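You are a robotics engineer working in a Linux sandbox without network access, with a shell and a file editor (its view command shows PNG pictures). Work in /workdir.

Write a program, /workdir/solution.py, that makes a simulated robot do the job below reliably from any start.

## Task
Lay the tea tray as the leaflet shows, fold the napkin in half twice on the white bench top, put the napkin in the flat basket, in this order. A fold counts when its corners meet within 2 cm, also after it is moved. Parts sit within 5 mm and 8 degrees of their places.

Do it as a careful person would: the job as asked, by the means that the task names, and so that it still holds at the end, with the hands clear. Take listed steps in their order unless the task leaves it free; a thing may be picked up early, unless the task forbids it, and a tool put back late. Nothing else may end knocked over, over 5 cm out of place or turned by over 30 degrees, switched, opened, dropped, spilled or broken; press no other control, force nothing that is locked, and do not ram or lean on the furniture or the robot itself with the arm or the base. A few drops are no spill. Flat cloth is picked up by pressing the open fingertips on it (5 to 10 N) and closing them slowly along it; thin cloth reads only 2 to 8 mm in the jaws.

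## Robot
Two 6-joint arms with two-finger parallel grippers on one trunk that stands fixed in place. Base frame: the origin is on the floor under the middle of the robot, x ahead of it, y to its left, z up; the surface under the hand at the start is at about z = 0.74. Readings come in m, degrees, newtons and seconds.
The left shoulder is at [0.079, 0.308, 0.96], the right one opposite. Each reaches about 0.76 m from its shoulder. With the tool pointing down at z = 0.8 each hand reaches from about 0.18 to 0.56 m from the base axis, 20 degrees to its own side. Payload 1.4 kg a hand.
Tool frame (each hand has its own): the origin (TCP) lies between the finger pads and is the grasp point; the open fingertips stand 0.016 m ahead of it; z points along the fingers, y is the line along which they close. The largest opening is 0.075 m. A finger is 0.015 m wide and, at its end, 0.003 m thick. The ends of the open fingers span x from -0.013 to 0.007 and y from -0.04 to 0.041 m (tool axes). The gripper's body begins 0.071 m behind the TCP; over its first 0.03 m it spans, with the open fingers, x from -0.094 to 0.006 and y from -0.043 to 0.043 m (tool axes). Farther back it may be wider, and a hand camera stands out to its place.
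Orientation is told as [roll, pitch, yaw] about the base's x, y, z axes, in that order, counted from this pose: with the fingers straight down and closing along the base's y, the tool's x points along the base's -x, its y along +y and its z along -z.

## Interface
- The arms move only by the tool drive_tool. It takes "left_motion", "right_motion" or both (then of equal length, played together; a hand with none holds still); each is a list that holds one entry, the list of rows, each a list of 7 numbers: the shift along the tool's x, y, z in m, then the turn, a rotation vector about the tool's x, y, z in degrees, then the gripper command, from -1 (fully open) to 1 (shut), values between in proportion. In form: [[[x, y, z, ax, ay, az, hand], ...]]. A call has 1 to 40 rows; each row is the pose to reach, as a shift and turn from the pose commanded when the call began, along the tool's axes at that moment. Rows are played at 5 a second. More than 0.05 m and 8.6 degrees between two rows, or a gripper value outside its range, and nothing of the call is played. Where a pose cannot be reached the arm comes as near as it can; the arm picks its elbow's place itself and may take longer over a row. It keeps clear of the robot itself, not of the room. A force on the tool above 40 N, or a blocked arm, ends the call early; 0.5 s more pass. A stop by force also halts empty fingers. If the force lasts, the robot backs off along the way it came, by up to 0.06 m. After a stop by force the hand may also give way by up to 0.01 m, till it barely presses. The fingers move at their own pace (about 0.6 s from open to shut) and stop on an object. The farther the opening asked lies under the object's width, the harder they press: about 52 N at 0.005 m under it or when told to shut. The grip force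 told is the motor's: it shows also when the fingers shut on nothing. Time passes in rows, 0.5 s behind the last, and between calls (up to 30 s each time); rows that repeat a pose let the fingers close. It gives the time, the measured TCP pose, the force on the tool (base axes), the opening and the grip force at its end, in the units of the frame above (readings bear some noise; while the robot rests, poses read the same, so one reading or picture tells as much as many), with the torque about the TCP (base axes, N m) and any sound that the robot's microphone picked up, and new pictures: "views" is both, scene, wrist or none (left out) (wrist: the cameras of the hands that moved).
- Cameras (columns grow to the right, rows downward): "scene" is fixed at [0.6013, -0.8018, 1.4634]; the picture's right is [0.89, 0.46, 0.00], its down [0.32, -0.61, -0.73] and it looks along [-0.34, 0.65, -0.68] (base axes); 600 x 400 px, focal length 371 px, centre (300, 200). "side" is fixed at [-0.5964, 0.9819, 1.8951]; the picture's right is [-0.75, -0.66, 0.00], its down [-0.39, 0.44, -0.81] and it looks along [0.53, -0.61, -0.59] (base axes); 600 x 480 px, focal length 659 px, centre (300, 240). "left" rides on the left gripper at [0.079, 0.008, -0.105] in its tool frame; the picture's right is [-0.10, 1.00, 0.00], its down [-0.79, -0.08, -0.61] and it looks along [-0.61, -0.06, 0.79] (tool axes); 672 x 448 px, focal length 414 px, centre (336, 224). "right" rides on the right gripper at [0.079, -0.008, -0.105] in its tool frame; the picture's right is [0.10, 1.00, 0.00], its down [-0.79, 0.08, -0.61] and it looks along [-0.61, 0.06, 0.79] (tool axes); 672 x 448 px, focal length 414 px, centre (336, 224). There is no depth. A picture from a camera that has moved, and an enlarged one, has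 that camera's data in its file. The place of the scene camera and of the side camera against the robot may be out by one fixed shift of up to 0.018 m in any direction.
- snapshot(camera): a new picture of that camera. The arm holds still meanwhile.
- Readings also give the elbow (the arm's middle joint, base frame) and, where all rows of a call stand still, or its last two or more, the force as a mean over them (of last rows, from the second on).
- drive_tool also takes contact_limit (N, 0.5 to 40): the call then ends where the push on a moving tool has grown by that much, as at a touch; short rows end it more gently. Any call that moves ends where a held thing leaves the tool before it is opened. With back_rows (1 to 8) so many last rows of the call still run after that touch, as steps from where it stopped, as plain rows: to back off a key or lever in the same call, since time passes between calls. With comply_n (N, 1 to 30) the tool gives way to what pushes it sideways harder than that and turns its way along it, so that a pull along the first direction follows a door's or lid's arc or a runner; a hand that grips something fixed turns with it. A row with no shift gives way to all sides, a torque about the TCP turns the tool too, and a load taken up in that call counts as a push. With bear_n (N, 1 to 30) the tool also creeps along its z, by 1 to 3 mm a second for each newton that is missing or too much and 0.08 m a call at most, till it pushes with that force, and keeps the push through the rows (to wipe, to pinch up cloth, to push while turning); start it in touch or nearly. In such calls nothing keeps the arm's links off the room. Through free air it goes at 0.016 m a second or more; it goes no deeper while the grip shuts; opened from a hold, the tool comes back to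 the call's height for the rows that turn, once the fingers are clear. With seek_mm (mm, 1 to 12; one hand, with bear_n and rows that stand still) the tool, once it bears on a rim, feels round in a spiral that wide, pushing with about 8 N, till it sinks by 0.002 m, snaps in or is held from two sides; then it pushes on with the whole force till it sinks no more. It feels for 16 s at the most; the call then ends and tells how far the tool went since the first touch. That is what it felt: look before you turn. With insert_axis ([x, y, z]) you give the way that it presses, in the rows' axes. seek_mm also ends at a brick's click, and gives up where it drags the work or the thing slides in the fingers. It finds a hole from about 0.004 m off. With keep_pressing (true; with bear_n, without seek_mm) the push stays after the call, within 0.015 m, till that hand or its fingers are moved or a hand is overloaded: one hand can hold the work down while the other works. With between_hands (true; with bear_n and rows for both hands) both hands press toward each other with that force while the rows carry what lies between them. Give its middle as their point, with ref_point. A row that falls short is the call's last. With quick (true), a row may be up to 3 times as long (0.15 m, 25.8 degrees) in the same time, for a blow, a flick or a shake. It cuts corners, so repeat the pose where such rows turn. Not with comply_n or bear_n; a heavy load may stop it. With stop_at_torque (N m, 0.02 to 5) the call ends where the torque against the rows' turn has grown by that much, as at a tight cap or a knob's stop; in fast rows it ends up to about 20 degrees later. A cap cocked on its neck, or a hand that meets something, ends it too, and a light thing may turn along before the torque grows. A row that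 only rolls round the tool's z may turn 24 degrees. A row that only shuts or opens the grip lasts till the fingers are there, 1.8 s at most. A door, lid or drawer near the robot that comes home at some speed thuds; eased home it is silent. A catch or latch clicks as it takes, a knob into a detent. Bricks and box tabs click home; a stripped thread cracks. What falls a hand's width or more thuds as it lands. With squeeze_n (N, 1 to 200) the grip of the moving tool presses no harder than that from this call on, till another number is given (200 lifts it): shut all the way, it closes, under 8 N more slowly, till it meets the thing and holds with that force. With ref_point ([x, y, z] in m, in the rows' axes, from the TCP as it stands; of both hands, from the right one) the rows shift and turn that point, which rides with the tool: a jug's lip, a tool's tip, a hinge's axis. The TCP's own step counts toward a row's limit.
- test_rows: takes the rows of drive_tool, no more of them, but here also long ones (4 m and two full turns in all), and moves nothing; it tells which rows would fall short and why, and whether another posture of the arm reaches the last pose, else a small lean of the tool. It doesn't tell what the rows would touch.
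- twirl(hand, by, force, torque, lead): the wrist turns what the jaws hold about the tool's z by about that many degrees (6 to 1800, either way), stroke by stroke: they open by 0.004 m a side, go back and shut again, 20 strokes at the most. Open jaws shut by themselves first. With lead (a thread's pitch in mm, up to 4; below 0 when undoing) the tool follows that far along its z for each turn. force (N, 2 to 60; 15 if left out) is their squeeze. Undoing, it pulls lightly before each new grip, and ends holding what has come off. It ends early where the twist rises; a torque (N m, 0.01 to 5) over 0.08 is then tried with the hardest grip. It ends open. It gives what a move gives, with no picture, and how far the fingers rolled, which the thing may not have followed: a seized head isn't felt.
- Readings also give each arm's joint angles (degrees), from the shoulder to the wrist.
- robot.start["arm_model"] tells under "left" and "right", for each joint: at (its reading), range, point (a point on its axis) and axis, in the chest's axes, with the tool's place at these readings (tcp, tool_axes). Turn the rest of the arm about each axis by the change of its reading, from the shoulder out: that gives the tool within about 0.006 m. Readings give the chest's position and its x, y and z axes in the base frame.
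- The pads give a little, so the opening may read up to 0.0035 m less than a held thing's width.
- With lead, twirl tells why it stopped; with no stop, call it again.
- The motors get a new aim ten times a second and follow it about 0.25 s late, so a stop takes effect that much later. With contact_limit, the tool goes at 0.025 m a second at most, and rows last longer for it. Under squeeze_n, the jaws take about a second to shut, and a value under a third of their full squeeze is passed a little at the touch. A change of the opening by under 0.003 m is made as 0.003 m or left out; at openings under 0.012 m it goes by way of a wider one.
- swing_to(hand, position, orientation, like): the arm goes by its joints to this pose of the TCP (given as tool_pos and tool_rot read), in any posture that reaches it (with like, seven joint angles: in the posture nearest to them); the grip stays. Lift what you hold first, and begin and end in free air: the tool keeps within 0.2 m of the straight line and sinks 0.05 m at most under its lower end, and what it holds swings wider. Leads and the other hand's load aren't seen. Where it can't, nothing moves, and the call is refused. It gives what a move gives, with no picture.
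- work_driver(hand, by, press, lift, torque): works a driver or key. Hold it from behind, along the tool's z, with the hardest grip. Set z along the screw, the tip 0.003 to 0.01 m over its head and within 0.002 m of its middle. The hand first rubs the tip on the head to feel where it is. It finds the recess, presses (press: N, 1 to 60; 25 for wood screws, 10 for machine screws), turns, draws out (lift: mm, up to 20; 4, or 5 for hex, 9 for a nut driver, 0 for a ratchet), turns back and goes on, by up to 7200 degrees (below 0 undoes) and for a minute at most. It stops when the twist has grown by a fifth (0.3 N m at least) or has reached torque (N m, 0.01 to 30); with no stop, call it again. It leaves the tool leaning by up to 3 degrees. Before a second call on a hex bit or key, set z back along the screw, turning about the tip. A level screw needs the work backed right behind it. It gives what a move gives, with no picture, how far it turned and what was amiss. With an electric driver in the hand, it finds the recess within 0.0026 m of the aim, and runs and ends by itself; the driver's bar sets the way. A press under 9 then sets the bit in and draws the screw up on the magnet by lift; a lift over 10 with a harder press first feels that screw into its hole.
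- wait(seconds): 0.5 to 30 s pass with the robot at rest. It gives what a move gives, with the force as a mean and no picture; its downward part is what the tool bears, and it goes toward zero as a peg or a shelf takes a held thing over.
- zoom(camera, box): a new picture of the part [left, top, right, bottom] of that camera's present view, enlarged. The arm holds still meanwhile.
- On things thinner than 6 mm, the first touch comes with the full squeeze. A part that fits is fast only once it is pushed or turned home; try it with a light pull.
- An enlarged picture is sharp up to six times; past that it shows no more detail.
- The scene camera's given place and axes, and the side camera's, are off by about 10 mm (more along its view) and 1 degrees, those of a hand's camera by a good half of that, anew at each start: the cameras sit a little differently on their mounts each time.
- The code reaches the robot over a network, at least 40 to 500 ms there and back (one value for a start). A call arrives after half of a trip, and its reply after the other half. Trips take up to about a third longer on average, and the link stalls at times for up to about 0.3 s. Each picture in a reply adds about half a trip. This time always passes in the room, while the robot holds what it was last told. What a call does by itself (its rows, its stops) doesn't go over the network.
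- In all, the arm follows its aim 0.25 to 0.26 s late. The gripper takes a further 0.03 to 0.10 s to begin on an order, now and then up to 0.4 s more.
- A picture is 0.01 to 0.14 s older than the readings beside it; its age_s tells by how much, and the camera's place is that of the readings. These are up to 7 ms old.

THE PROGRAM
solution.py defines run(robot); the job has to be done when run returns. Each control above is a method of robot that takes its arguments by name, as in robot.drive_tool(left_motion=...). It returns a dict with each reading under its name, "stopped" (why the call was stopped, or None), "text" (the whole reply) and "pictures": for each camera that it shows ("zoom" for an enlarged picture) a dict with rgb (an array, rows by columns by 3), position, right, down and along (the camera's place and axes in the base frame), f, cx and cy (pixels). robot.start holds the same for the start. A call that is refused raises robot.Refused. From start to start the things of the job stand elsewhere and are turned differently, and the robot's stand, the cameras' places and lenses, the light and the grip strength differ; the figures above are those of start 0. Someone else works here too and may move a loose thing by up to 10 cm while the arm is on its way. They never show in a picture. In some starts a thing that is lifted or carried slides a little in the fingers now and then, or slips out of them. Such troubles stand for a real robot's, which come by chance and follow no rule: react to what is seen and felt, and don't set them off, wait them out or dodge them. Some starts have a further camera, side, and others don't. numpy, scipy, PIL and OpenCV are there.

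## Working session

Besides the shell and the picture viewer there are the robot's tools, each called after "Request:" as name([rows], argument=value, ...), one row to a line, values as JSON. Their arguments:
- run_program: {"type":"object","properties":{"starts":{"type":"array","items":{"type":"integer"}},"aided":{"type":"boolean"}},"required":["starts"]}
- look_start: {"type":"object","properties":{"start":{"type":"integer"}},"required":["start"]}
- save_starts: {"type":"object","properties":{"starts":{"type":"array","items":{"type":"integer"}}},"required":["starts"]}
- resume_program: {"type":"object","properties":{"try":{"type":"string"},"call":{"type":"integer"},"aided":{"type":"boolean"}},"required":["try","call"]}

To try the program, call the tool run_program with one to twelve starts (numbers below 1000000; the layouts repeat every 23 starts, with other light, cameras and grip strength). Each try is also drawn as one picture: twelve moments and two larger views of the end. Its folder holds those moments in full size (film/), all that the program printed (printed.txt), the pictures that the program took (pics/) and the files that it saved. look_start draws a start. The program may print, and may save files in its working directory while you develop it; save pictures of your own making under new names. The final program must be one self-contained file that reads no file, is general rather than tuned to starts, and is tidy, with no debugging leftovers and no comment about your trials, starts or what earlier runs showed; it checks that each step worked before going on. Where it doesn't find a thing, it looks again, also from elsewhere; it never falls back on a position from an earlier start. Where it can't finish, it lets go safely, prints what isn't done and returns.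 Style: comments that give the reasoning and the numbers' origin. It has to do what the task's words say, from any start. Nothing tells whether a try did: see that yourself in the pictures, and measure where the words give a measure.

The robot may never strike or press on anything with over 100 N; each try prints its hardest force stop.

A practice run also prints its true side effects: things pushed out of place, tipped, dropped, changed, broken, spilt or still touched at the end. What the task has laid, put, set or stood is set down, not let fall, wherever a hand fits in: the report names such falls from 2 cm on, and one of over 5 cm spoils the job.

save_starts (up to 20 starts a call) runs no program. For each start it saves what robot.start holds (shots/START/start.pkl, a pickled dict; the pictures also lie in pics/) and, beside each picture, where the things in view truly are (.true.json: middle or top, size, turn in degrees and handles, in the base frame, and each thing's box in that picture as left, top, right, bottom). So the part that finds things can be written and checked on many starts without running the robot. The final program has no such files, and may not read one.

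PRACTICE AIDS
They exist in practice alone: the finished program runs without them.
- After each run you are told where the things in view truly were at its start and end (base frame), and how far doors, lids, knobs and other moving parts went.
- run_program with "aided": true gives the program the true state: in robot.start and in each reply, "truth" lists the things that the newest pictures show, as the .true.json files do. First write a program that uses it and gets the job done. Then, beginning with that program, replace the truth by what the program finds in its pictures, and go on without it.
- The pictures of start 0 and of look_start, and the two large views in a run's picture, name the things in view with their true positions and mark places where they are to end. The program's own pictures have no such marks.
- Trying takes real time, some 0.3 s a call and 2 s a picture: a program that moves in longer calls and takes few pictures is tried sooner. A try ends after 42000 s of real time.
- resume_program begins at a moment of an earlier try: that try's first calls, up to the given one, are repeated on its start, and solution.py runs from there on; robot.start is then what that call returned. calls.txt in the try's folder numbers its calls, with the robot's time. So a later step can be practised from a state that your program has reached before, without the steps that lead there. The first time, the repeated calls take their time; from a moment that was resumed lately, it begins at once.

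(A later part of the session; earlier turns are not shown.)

```bash
cd /workdir && ls && wc -l src/*.py exp/*.py
```

```text
build.sh
cal1.py
cal2.py
cal3.py
cal4.py
caldata.pkl
caldata2.pkl
crop.py
dev_util.py
dr.sh
dry.py
exp
fake.py
fing.pkl
fing.py
fr.py
lay.py
leaf.pkl
lib.py
mk.sh
pics
runs
seq.py
sh.py
shapes.pkl
shapeviews.pkl
shots
show.py
shp.py
shpfit.py
shut.py
solution.py
src
start0
stops.py
sv.py
t1.py
t10.py
t11.py
t12.py
t13.py
t14.py
t15.py
t16.py
t17.py
t18.py
t19.py
t2.py
t20.py
t21.py
t22.py
t23.py
t24.py
t25.py
t26.py
t27.py
t28.py
t29.py
t3.py
t30.py
t31.py
t32.py
t33.py
t34.py
t35.py
t36.py
t4.py
t40.py
t41.py
t42.py
t43.py
t44.py
t45.py
t46.py
t47.py
t48.py
t49.py
t5.py
t50.py
t51.py
t52.py
t53.py
t54.py
t55.py
t56.py
t57.py
t58.py
t59.py
t6.py
t60.py
t7.py
t8.py
t9.py
tr.sh
v
    73 src/10_geometry.py
   147 src/20_arm.py
   103 src/25_body.py
   120 src/30_view.py
   243 src/35_calibrate.py
    98 src/40_shapes.py
   225 src/45_parts.py
    40 src/47_leaflet.py
   209 src/50_room.py
   113 src/60_survey.py
   385 src/70_tray.py
   144 src/80_napkin.py
    24 exp/a.py
    24 exp/b.py
    55 exp/base.py
    47 exp/c.py
     1 exp/cals.py
    16 exp/carry.py
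    40 exp/common.py
    19 exp/d.py
    26 exp/devlog.py
    30 exp/e.py
    22 exp/f.py
   115 exp/fold.py
    11 exp/g.py
   111 exp/grip.py
    87 exp/h.py
   106 exp/i.py
    39 exp/j.py
    87 exp/k.py
    25 exp/kin.py
    11 exp/l.py
    98 exp/m.py
    58 exp/n.py
    30 exp/nap.py
    78 exp/o.py
    25 exp/p.py
   117 exp/pinch.py
    64 exp/q.py
    78 exp/r.py
    59 exp/s.py
   125 exp/t.py
    56 exp/tools.py
    84 exp/u.py
    12 exp/v.py
    45 exp/w.py
    62 exp/x.py
    98 exp/y.py
  3885 total
```

```bash
cd /workdir && cat exp/y.py
```

```text
STARTS='100 101 102 103 104 108 11 111 19 2 8 21'.split()
X,Y=flat(0),flat(np.pi/2)
def jaw(g):
    y=g.axes[:,1]; return y*np.sign(y[2])
def first_fold(room,napkin,strip,last):
    def style(arm,tilt,spin):
        def station(s,across,z,gap=0.,leans=(0,)): return gap,[grip(arm,s.at(.122*arm.sign,across,z),s.way,lean,tilt,spin) for lean in leans]
        over=Strip(strip.at(0,LAY[0][0]-.055,0),strip.way); half=Strip((over.middle+napkin.middle)/2,(strip.way+napkin.way)/2); air=(0,12,-12,24,-24,34)
        st=[station(napkin,0,.001,.055),station(napkin,0,.07,.055,air),station(napkin,0,.145,0,air),station(half,0,.145,0,air)]
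        st+=[station(strip,a-.055,z,0,sorted(air,key=lambda l:abs(l-last*(z<.09))) if z>.04 else (last,last*.7)) for a,z in LAY]
        return abs(tilt)+20*(spin*arm.sign<0),st+[station(strip,-.077,.012,.04,(last,last*.7))]
    return plan(room,[[style(a,-t*np.sign(s),s) for t in range(-8,41,8) for s in (90,-90)] for a in room.body.arms])
def centre_fold(robot,room,st,strip,mode):
    ps=pinch_up(room,st[0],.055); st=floored(room,st); move(room,[ps]+st[1:5],.014); move(room,[st[4]]*2,count=6)
    move(room,st[4:-1],.012); low=[g._replace(tips=at_height(g.tips,room.floor[g.arm]+.006)) for g in st[-2]]; move(room,[st[-2],low],.004)
    if mode==1: wide=jaws(room,low,[g.opened(.016) for g in low],.004,.016); move(room,[wide,[g.backed(.04) for g in wide]],.008)
    else:
        wide=jaws(room,low,[g.opened(-.04) for g in low],.005,.04)
        if mode==2: wide=move(room,[wide,[g.shifted(.006*UP) for g in wide],[g.shifted(.012*UP-.025*flat(g.way)) for g in wide]],.005)
        move(room,[wide,raised(wide,.05)],.01)
def plan_turn(room,s,goal,reach=.075):
    ts=np.linspace(0,1,2+int(abs(goal.way-s.way)/.3)); marks=[Strip(s.middle+t*(goal.middle-s.middle),s.way+t*(goal.way-s.way)) for t in ts]
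    def style(arm,swing,lean):
        spots=[m.at(reach*arm.sign,.015,.002) for m in marks]; home=arm.bearing(spots[len(ts)//2])[0]+rad(swing)-(goal.way-s.way)/2
        gs=[grip(arm,p,home+m.way-s.way,lean,0,0) for p,m in zip(spots,marks)]
        return abs(swing)/3+lean,[(0.,[g]) for g in [gs[0].shifted(.05*UP)]+gs+[gs[-1].shifted(.05*UP)]]
    st=plan(room,[[style(a,sw,l) for sw in range(-60,61,20) for l in range(0,41,8)] for a in room.body.arms],.012)
    return st and st[1:-1]
def slide(room,st,force):
    approach(room,st[0],0.); ps,pushes=bear(room,st[0],force); st=[[p._replace(tips=at_height(p.tips,f.tips[2])) for p,f in zip(s,ps)] for s in st]
    move(room,st+st[-1:],.012,pushes=pushes); rep('slid',st[-1]); up=ease_off(room,st[-1],pushes); move(room,[up,raised(up,.04)],.012)
LAY2=[(.195,.16,0),(.187,.141,0),(.11,.134,.1),(.07,.112,.3),(.035,.078,.55),(.012,.04,.85),(0,.014,1)]
def plan_arch(room,s):
    H=room.body.left
    st=plan(room,[[(abs(t)+(sp>0)*10,[(.075,[grip(H,s.at(0,.073-.014,z),s.way+np.pi/2,0,t,sp)]) for z in (.001,.05)]) for t in (0,8,16,24,-8) for sp in (90,-90)]])
    return st and st[0]
def second_fold(room,s,end,spin):
    """end: the strip's frame at the end of the lay, middle at the crease"""
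    B,A=room.body.arms
    def hand(arm,tilt,lean):
        m=1 if arm is A else -1; way=0 if arm is A else np.pi
        def G(f,along,z,leans,turned=0,across=None): return [grip(arm,f.at(along,(-.054 if arm is A else .052) if across is None else across,z),f.way+way,l,-m*t,m*(90-spin*turned)) for l in leans for t in (tilt,tilt+12)]
        if arm is A: g=G(s,0,.008,[20],across=-.062)[0]; st=[(.04,[g.shifted(-.02*flat(g.way))]),(.04,[g]),(0.,G(s,0,.02,[25],across=-.058))]
        else: g=G(s,0,.022,[lean],across=.052)[0]; st=[(.04,[g.shifted(-.04*flat(g.way))]),(.04,[g]),(0.,[g])]
        half=Strip((s.middle+end.at(-LAY2[0][0],0,0))/2,(s.way+end.way)/2)
        st+=[(0.,G(s,0,.08,(45,55,35))),(0.,G(s,0,.15,(50,40))),(0.,G(half,0,.16,(50,40)))]+[(0.,G(end,-a,z,(50,42,34,26) if z>.05 else (45,38,30,22),k)) for a,z,k in LAY2]
        return tilt+(55-lean),st+[(.016,[g.shifted(-.035*flat(g.way)+.008*UP) for g in st[-1][1]])]
    return plan(room,[[hand(B,t,l) for t in (0,12) for l in (55,48)],[hand(A,t,55) for t in (0,12)]])
def layers(robot,label,way=np.pi/2):
    """L1..L4 against their mean: x toward the open end, y toward the hems"""
    C=nap(robot)[[3,0,1,2]]; L=(C-C.mean(0))@about_z(way-np.pi/2)*1e3
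    trace(label,*[str(l.round().astype(int).tolist()).replace(' ','') for l in L],'max %d'%(cdist(C,C).max()*1e3),*['%.1f'%(a.gap*1e3) for a in ROOM[0].body.arms]); return C
def carry(robot,room,way0):
    H=room.body.right; C=nap(robot); v=flat(way0); u=flat(way0-np.pi/2); k=room.basket; way=min(k.yaw+np.arange(-4,5)*np.pi/2,key=lambda t:abs(t-np.pi/2)); w=flat(way)
    nose=at_height(C.mean(0),BENCH)-.148*v-.074*u
    def style(tilt):
        op=grip(H,nose+.012*v+.011*UP,way0,20,tilt,90); st=[(.055,[op.shifted(-.02*v)]),(.055,[op]),(0.,[op.shifted(.022*UP-.015*v)._replace(lean=rad(l)) for l in (40,30,20)])]
        for a,z,leans in((.135,.055,(45,35,25)),(.08,.055,(45,35,25)),(0,.05,(40,30,20)),(-.05,.04,(30,20,10)),(-.064,.02,(30,20,10))):
            st.append((.03*(z<.021),[grip(H,at_height(k.place+a*w,BENCH+z),way,l,tilt,90) for l in leans]))
        return abs(tilt),st
    st=plan(room,[[style(t) for t in (0,-10,-20,10)]])
    if not st: raise Trouble('no carry %s'%WHY[-8:])
    a,lv=tube_grip(room,st[0][0],st[1][0],.055); st=[[g.shifted(lv*UP)] for g, in st]; layers(robot,'gripped',way0)
    move(room,[[a],st[2]],.008); picture(robot,'held',nose+.06*v)
    move(room,st[2:5],.012); layers(robot,'rim',way); picture(robot,'rim',k.place+.12*w); move(room,st[4:],.012); picture(robot,'laid',k.place)
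    jaws(room,st[-1],st[-1],.004,.03); move(room,[st[-1],[st[-1][0].backed(.05)]],.008); room.park(H); C=layers(robot,'BASKET',way); trace('at',((C.mean(0)-k.place)@about_z(way-np.pi/2)*1e3).round()); picture(robot,'basket',k.place)
@guarded
def run(robot,room,n):
    i=STARTS.index(n); C=nap(robot); napkin=Strip(C.mean(0),heading((C[[3,2]]-C[[0,1]]).mean(0))); B=room.body; H,A=B.arms
    mode=i%3; spin=(90,60)[i%2]; first,last=((.075,.045),(.07,.035),(.075,.052))[i//4]; half=np.array([.078,.152])
    def spots(xs,ways,half):
        found=[(abs(x-xs[0])+.3*abs(y+.02)+2*max(0,.025-free),np.array([x,y,BENCH])) for x in xs for y in np.arange(-.2,.12,.01) for free in [min(free_room(room,np.array([x,y,BENCH]),w,half,0) for w in ways)] if free>.003]
        return [m for _,m in sorted(found,key=lambda o:o[0])]
    for m in spots((.41,.39,.43,.45),rad([0,20,40,60,90]),half)[:40]:
        strip=Strip(m,0.); st=first_fold(room,napkin,strip,35*(mode==1))
        if not st: continue
        for g in sorted(spots((.40,.38),[np.pi/2],half),key=lambda g:apart(g,m)+.5*abs(g[1]+.02))[:12:2]:
            goal=Strip(g,np.pi/2); end=Strip(np.array([.31,g[1],BENCH]),np.pi/2)
            if plan_arch(room,goal) and second_fold(room,goal,end,spin) and plan_turn(room,strip,goal): break
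        else: continue
        break
    else: raise Trouble('no plan %s'%WHY[-9:])
    trace('FIRST',strip.middle,strip.way,'mode',mode,spin,first,last,goal.middle); centre_fold(robot,room,st,strip,mode); s=strip_now(robot); tell(robot,s,'F1')
    for k in range(2):
        st=plan_turn(room,s,goal)
        if not st: raise Trouble('no turn')
        trace('TURN',goal.middle); slide(room,st,9); s=strip_now(robot); tell(robot,s,'turned %d'%np.degrees(s.way))
        if abs(s.way-goal.way)<rad(12) and apart(s.middle,goal.middle)<.02: break
    ps=plan_arch(room,s); st=second_fold(room,s,end,spin)
    if not(ps and st): raise Trouble('no second %s'%WHY[-6:])
    d=lambda g:np.degrees(g[3:]).round().astype(int); trace('SECOND',0,0,d(ps[0]),'B',d(st[1][0]),d(st[-2][0]),'A',d(st[1][1]),d(st[-2][1]))
    approach(room,ps,first); ps,pushes=bear(room,ps,7); jaws(room,ps,ps,first,last,pushes=pushes); move(room,[ps,ps],count=2,pushes=pushes); rep('arched',ps); up=ease_off(room,ps,pushes)
    up=jaws(room,up,raised(up,.02),last,.07); move(room,[up,raised(up,.03)]); tell(robot,s,'arch'); st=[[b.shifted((room.floor[H]-BENCH+.001)*UP),a] for b,a in st]
    hover(room,st[0][0].shifted(.04*UP),.04); a,lv=tube_grip(room,st[0][1],st[1][1],.04); st=[[b,x.shifted(lv*UP)] for b,x in st]; move(room,[[a],st[2][1:]],.006)
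    move(room,[[st[0][0].shifted(.04*UP)],st[0][:1]],.008); B.settle([H],.001,3); picture(robot,'enter',0,H); move(room,[st[0][:1],st[1][:1]],.006); B.settle([H],.001,2); picture(robot,'in',0,H); shut(room,st[1][0],.04,st[2][0]); tell(robot,s,'grip'); picture(robot,'grip',0,H)
    move(room,st[2:7],.014); move(room,[st[6]]*2,count=6); layers(robot,'hang'); picture(robot,'hang',end.at(-.19,0,.08))
    move(room,st[6:-1]+st[-2:-1],.012); layers(robot,'down'); jaws(room,st[-2],st[-2],.004,.016); move(room,[st[-2],st[-1],raised(st[-1],.05)],.008); room.park(H); room.park(A); layers(robot,'PACKET'); picture(robot,'packet',end.at(-.07,0,.02))
    carry(robot,room,end.way)
```

```bash
cd /workdir && cat exp/grip.py exp/tools.py
```

```text
class Grip(namedtuple('Grip', 'arm tips way lean tilt spin')):
    """way: compass direction; lean: fingers toward way; tilt: fingers to the left of it; spin about the fingers, +-90 deg closes along way"""
    @property
    def axes(self):
        return about_z(self.way) @ turn([0, -self.lean, 0]) @ turn([self.tilt, 0, 0]) @ FINGERS_DOWN @ about_z(self.spin)
    @property
    def upper(self):
        return about_z(self.way) @ turn([0, -self.lean, 0])[:, 0]
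    def shifted(self, by):
        return self._replace(tips=self.tips + by)
    def opened(self, gap):
        """the lower (rear) fingertip stays"""
        return self.shifted(gap / 2 * self.upper)
    def backed(self, by):
        return self.shifted(-by * self.axes[:, 2])
    def posture(self, seed=None):
        axes = self.axes
        return self.arm.solve(self.tips - FINGERTIP * axes[:, 2], axes, seed)
    def reached(self, seed=None):
        """leans outward as far as reach demands"""
        across = flat(self.arm.bearing(self.tips)[0] - np.pi / 2)
        for lean in rad(np.arange(0, 25, 2)):
            axes = turn(lean * across) @ self.axes
            q = self.arm.solve(self.tips - FINGERTIP * axes[:, 2], axes, seed)
            if q is not None and q[2] > rad(33): return q
        return self.posture(seed)
def grip(arm, tips, way, lean, tilt, spin):
    return Grip(arm, tips, way, *rad([lean, tilt, spin]))
def move_pinches(room, stages, step=0.015, gaps=None, count=None, **options):
    tracks = {g.arm: [g.arm.goal] for g in stages[0]}
    for before, after in zip(stages, stages[1:]):
        rows = count or 1 + int(max(max(np.linalg.norm(b.tips - a.tips) / step, np.linalg.norm(turn_of(b.axes @ a.axes.T)) / rad(6)) for a, b in zip(before, after)))
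        for (a, b), t in product(zip(before, after), np.arange(1, rows + 1) / rows):
            tracks[a.arm].append(Grip(a.arm, *(x + t * (y - x) for x, y in zip(a[1:], b[1:]))).reached(tracks[a.arm][-1]))
            if tracks[a.arm][-1] is None:
                raise Trouble(f'the {a.arm.side} arm does not reach that far')
    return room.body.play({arm: track[1:] for arm, track in tracks.items()}, gaps, cloth=True, **options)
def rep(s,ps): trace(s,*[x for p in ps for x in (p.arm.side[0],((p.arm.tips()-p.tips)@about_z(p.way)*1e3).round(1),p.arm.force[2],p.arm.gap)])
WHY=[]
def plan(room, styles, least=.008):
    """styles: for each arm a list of (cost, stations); a station is (gap, grips to choose from)"""
    gauges={a:room.gauge(a,alone=True) for a in room.body.arms}; memo={}
    def fit(gap,g):
        key=(g.arm,gap,*np.round(np.r_[g.tips,g[2:]],4))
        if key not in memo:
            q=g.posture(); memo[key]=q is not None and q[2]>rad(36) and abs(q[5])<rad(112) and gauges[g.arm](q,gap)>.003 and (g,arm_balls(g.arm,q,gap))
        return memo[key]
    def track(stations):
        found=[]
        for k,(gap,options) in enumerate(stations):
            found.append(next(filter(None,(fit(gap,g) for g in options)),None))
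            if not found[-1]: WHY.append((options[0].arm.side[0],k)); return None
        return found
    ways=[]
    for style in styles:
        ways.append(list(islice(((c,t) for c,st in sorted(style,key=lambda o:o[0]) for t in [track(st)] if t),8)))
        if not ways[-1]: return None
    best,low=None,np.inf
    for choice in sorted(product(*ways),key=lambda ch:sum(c for c,_ in ch)):
        cost=sum(c for c,_ in choice)
        if cost>low: break
        stages=list(zip(*(t for _,t in choice))); space=min(between(s[0][1],s[1][1]) for s in stages) if len(choice)>1 else 1
        if space>least and cost+2500*max(0,.02-space)<low: best,low=[[g for g,_ in s] for s in stages],cost+2500*max(0,.02-space); plan.space=space
    if not best: WHY.append(('both',0))
    return best
class Strip(namedtuple('Strip','middle way')):
    """way: from the crease to the hems; along: to the left of it"""
    def at(self,along,across,z): return at_height(self.middle+along*flat(self.way+np.pi/2)+across*flat(self.way),BENCH+z)
LAY=[(.205,.145),(.195,.127),(.11,.121),(.07,.10),(.035,.07),(.012,.035),(0,.01)]
def first_fold(room,napkin,strip):
    def style(arm,tilt,spin):
        def station(s,across,z,gap=0.): return gap,[grip(arm,s.at(.122*arm.sign,across,z),s.way,lean,tilt,spin) for lean in ((0,12,-12,24,-24,34) if z>.04 else (0,))]
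        over=Strip(strip.at(0,LAY[0][0]-.055,0),strip.way); half=Strip((over.middle+napkin.middle)/2,(strip.way+napkin.way)/2)
        return abs(tilt)+20*(spin*arm.sign<0),[station(napkin,0,.001,.055),station(napkin,0,.07,.055),station(napkin,0,.145),station(half,0,.145)]+[station(strip,a-.055,z) for a,z in LAY]+[station(strip,-.077,.007,.04)]
    return plan(room,[[style(a,-t*np.sign(s),s) for t in range(-8,41,8) for s in (90,-90)] for a in room.body.arms])
class Flap(namedtuple('Flap','corner way mirror')):
    """u runs along the crease from the end that is lifted, v from the crease toward the hems (way); mirror 1: u is left of v. mm, degrees"""
    def at(self,u,v,z): return at_height(self.corner+(u*self.mirror*flat(self.way+np.pi/2)+v*flat(self.way))/1e3,BENCH+z/1e3)
    def grip(self,arm,u,v,z,way,lean,tilt,spin): m=self.mirror; return grip(arm,self.at(u,v,z),self.way+m*rad(way),lean,m*tilt,m*spin)
    @property
    def u(self): return self.mirror*flat(self.way+np.pi/2)
    @property
    def v(self): return flat(self.way)
def flap_of(strip,m=1): return Flap(strip.at(-.152*m,-.073,0),strip.way,m)
FLIP_A=[(90,42,100,-25,50,0),(125,22,100,-8,55,-10),(175,18,92,0,55,-30),(220,16,66,0,52,-55),(255,16,42,0,48,-75),(283,16,24,0,45,-90)]
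FLIP_B=[(62,122,55,40),(115,126,92,25),(172,128,92,10),(219,128,65,0),(254,128,38,0),(282,128,16,0)]
def second_fold(room,f,fin=(70,62,96),bite=(30,118,14)):
    A,B=room.body.arms[::f.mirror]
    def tube(way,tilt,last):
        low=f.grip(A,19,11,3,way,20,-tilt,90); op=low.shifted(.007*UP)
        st=[(.04,[op.shifted(-.02*f.v)]),(.04,[op]),(0.,[f.grip(A,28,20,45,way-10,35,-tilt*.8,65)]),(0.,[f.grip(A,50,45,80,-25,45,-10,35)])]+[(0.,[f.grip(A,*fin,w,l,0,0) for w,l in((-45,45),(-45,55),(-30,45))])]*3
        st+=[(0.,[f.grip(A,u,v,z,w,l+d,last*-s/90,s) for d in (0,-10)]) for u,v,z,w,l,s in FLIP_A]
        return abs(way)+tilt/2+abs(last)/2,st+[(.03,[st[-1][1][0].opened(.03).shifted(-.03*f.v+.006*UP)])]
    def hem(way,lean,spin,tilt):
        g=f.grip(B,*bite,way,lean,0,spin); out=g.shifted(-.04*f.u+.015*UP)
        st=[(.064,[out.shifted(.05*UP-.02*f.u)])]*5+[(.064,[out]),(.064,[g])]
        st+=[(0.,[f.grip(B,u,v,z,90,l+d,-tilt,spin) for d in (0,10,20,30,38) if l+d<50]) for u,v,z,l in FLIP_B]
        return abs(way-90)/2+abs(lean-40)+abs(spin-140)/2+abs(tilt)/2,st+[(.04,[x.shifted(.02*f.u+.015*f.v) for x in st[-1][1]])]
    st=plan(room,[[tube(w,t,l) for w in(0,-15) for t in (12,25,35) for l in (0,-12,12)],[hem(w,l,s,t) for w in (90,70) for l in (40,28) for s in (140,120) for t in (0,12,24)]])
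    return st
def free_room(room,middle,ang,half,near):
    t=np.linspace(-1,1,25); P=np.vstack([np.c_[t,0*t+s][:,::w] for s in(-1,1) for w in(-1,1)])*half@about_z(ang)[:2,:2].T+middle[:2]; P=np.insert(P,2,BENCH,axis=1)
    gaps=[(abs(m.local(P)[:,:2])-h).max(axis=1).min() for m,h in((room.tray,TRAY_HALF),(room.basket,BASKET_HALF))]
    gaps+=[cdist(P[:,:2],p.at(p.kind.shape.skin[::5])[:,:2]).min() for p in room.parts]
    return min(*gaps,P[:,0].min()-near+.015)
def strips(room,napkin):
    out=[]
    for x,y,way in product(np.arange(.40,.50,.015),np.arange(-.16,.11,.015),rad([0,-8,-16,-24,-32,8,16])):
        s=Strip(np.array([x,y,BENCH]),way); free=min(free_room(room,s.middle,way,np.array([.08,.152]),0),free_room(room,s.at(0,.1,0),way,np.array([.05,.152]),0)+.01)
        if free>.008: out.append((abs(x-.435)+.5*abs(y+.02+.12*-way)+.1*abs(way+.12)+2*max(0,.035-free),s))
    return [s for _,s in sorted(out,key=lambda o:o[0])]
def state(robot,label,way=0.):
    C=nap(robot); t=[t for t in robot.last['truth'] if t['name']=='napkin'][0]
    trace(label,*[np.round((C[i]-C[0])@about_z(way)*1e3).astype(int) for i in (3,2,1)],'max %d top %d open %.2f'%(cdist(C,C).max()*1e3,(t['top_z']-BENCH)*1e3,t['lies_open']),(C[0]*1e3).round()); return C
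def picture(robot,tag,at,arm=None):
    robot.tag=tag
    if arm: robot.snapshot(camera=arm.side)
    else: shot(robot,at,50)
    robot.tag=''
def jaws(room,before,after,first,last,**k):
    """change the opening in step with a move"""
    n=max(2,int(abs(last-first)/.008)+1); ts=np.linspace(0,1,n+1); k0=0
    at=lambda t:[Grip(a.arm,*(x+t*(y-x) for x,y in zip(a[1:],b[1:]))) for a,b in zip(before,after)]
    for _ in range(4):
        gs=first+ts[k0+1:]*(last-first)
        if move_pinches(room,[at(t) for t in ts[k0:]],count=1,gaps={g.arm:gs for g in before},**k): break
        trace('halt',LOG[0].last['stopped'][:30]); k0=int(np.clip(round((before[0].arm.gap-first)/(last-first)*n),0,n-1))
    return after
def shut(room,g,gap,to):
    jaws(room,[g],[to],gap,.012); move_pinches(room,[[to],[to]],count=1,gaps={g.arm:0},squeeze_n=30); move_pinches(room,[[to],[to]],count=2,squeeze_n=200)
def hover(room,g,gap):
    if not room.go(g.arm,g.posture(),gap): raise Trouble('no way to hover')
def touch(room,g,gap):
    """the level at which this hand's lower fingertip reads on the bench; g is the open hand with that tip 2 mm up"""
    up=g.shifted(.04*UP); hover(room,up,gap); near=g.shifted(.008*UP); move(room,[[up],[near]],.012); room.body.settle([g.arm],.001,3)
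    move(room,[[near],[g.shifted(-.008*UP)],[g.shifted(-.008*UP)]],.004); level=g.arm.tips()[2]-g.tips[2]+.002; trace('touch',g.arm.side,'%.1f'%(level*1e3),g.arm.force[2]); return level
def wedge(room,out,inn,gap,back):
    level=touch(room,out,gap); low=[g.shifted((level-.0035)*UP) for g in (out,inn)]; move(room,[[out.shifted(-.008*UP)],[low[0]],[low[1]]],.006); rep('wedged',low[1:])
    to=inn.shifted(level*UP-back*flat(inn.way)); shut(room,low[1],gap,to); return to,level
def strip_now(robot):
    C=nap(robot); u=unit(at_height(C[[0,3]].mean(0)-C[[1,2]].mean(0),0)); v=np.cross(u,UP); return Strip(at_height(C.mean(0)-.075*v,BENCH),heading(v))
def tell(robot,s,label):
    """corners in the strip's frame: u from the right end, v from the nose"""
    C=nap(robot); L=(C-s.at(-.152,-.073,0))@np.c_[flat(s.way+np.pi/2),flat(s.way),UP]*1e3
    trace(label,*[f'{k}'+str(L[i].round().astype(int).tolist()).replace(' ','') for k,i in (('bR',1),('tR',2),('bL',0),('tL',3))],*['%.1f'%(a.gap*1e3) for a in ROOM[0].body.arms]); return C
ROOM=[None]
def guarded(body):
    def run(robot):
        robot,room,n=setup(robot); ROOM[0]=room
        try: body(robot,room,n)
        except Trouble as e:
            import traceback; trace('GAVE UP',e,[f.name+str(f.lineno) for f in traceback.extract_tb(e.__traceback__)])
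        except Exception:
            import traceback; trace(traceback.format_exc()); print('CRASH')
        finally: save_room(robot,room)
    return run
def tube_grip(room,out,op,gap):
    """out: open hand beside the crease, op: over it; lower tip 3 mm up"""
    B=room.body; lv=touch(room,out.shifted(-.001*UP),gap); out,op=out.shifted(lv*UP),op.shifted(lv*UP)
    move(room,[[out.shifted(-.01*UP)],[out.shifted(.022*UP)],[op.shifted(.022*UP)],[op]],.008); B.settle([op.arm],.001,3)
    g=op.shifted(-gap/2*np.sin(op.lean)*UP); shut(room,op,gap,g); return g,lv
def centre_fold(robot,room,st,strip):
    C0=nap(robot); ps=pinch_up(room,st[0],.055); C=nap(robot); v=unit(C0[3]-C0[0])
    trace('draw',[int(round((C[i]-C0[i])@v*1e3*s)) for i,s in((0,1),(3,-1),(1,1),(2,-1))])
    st=floored(room,st); move(room,[ps]+st[1:5],.014); move(room,[st[4]]*2,count=6)
    move(room,st[4:-1],.012); low=[g._replace(tips=at_height(g.tips,room.floor[g.arm]+.007)) for g in st[-2]]; move(room,[st[-2],low],.004)
    wide=jaws(room,low,[g.opened(-.04) for g in low],.005,.04); move(room,[wide,raised(wide,.05)],.01)
```

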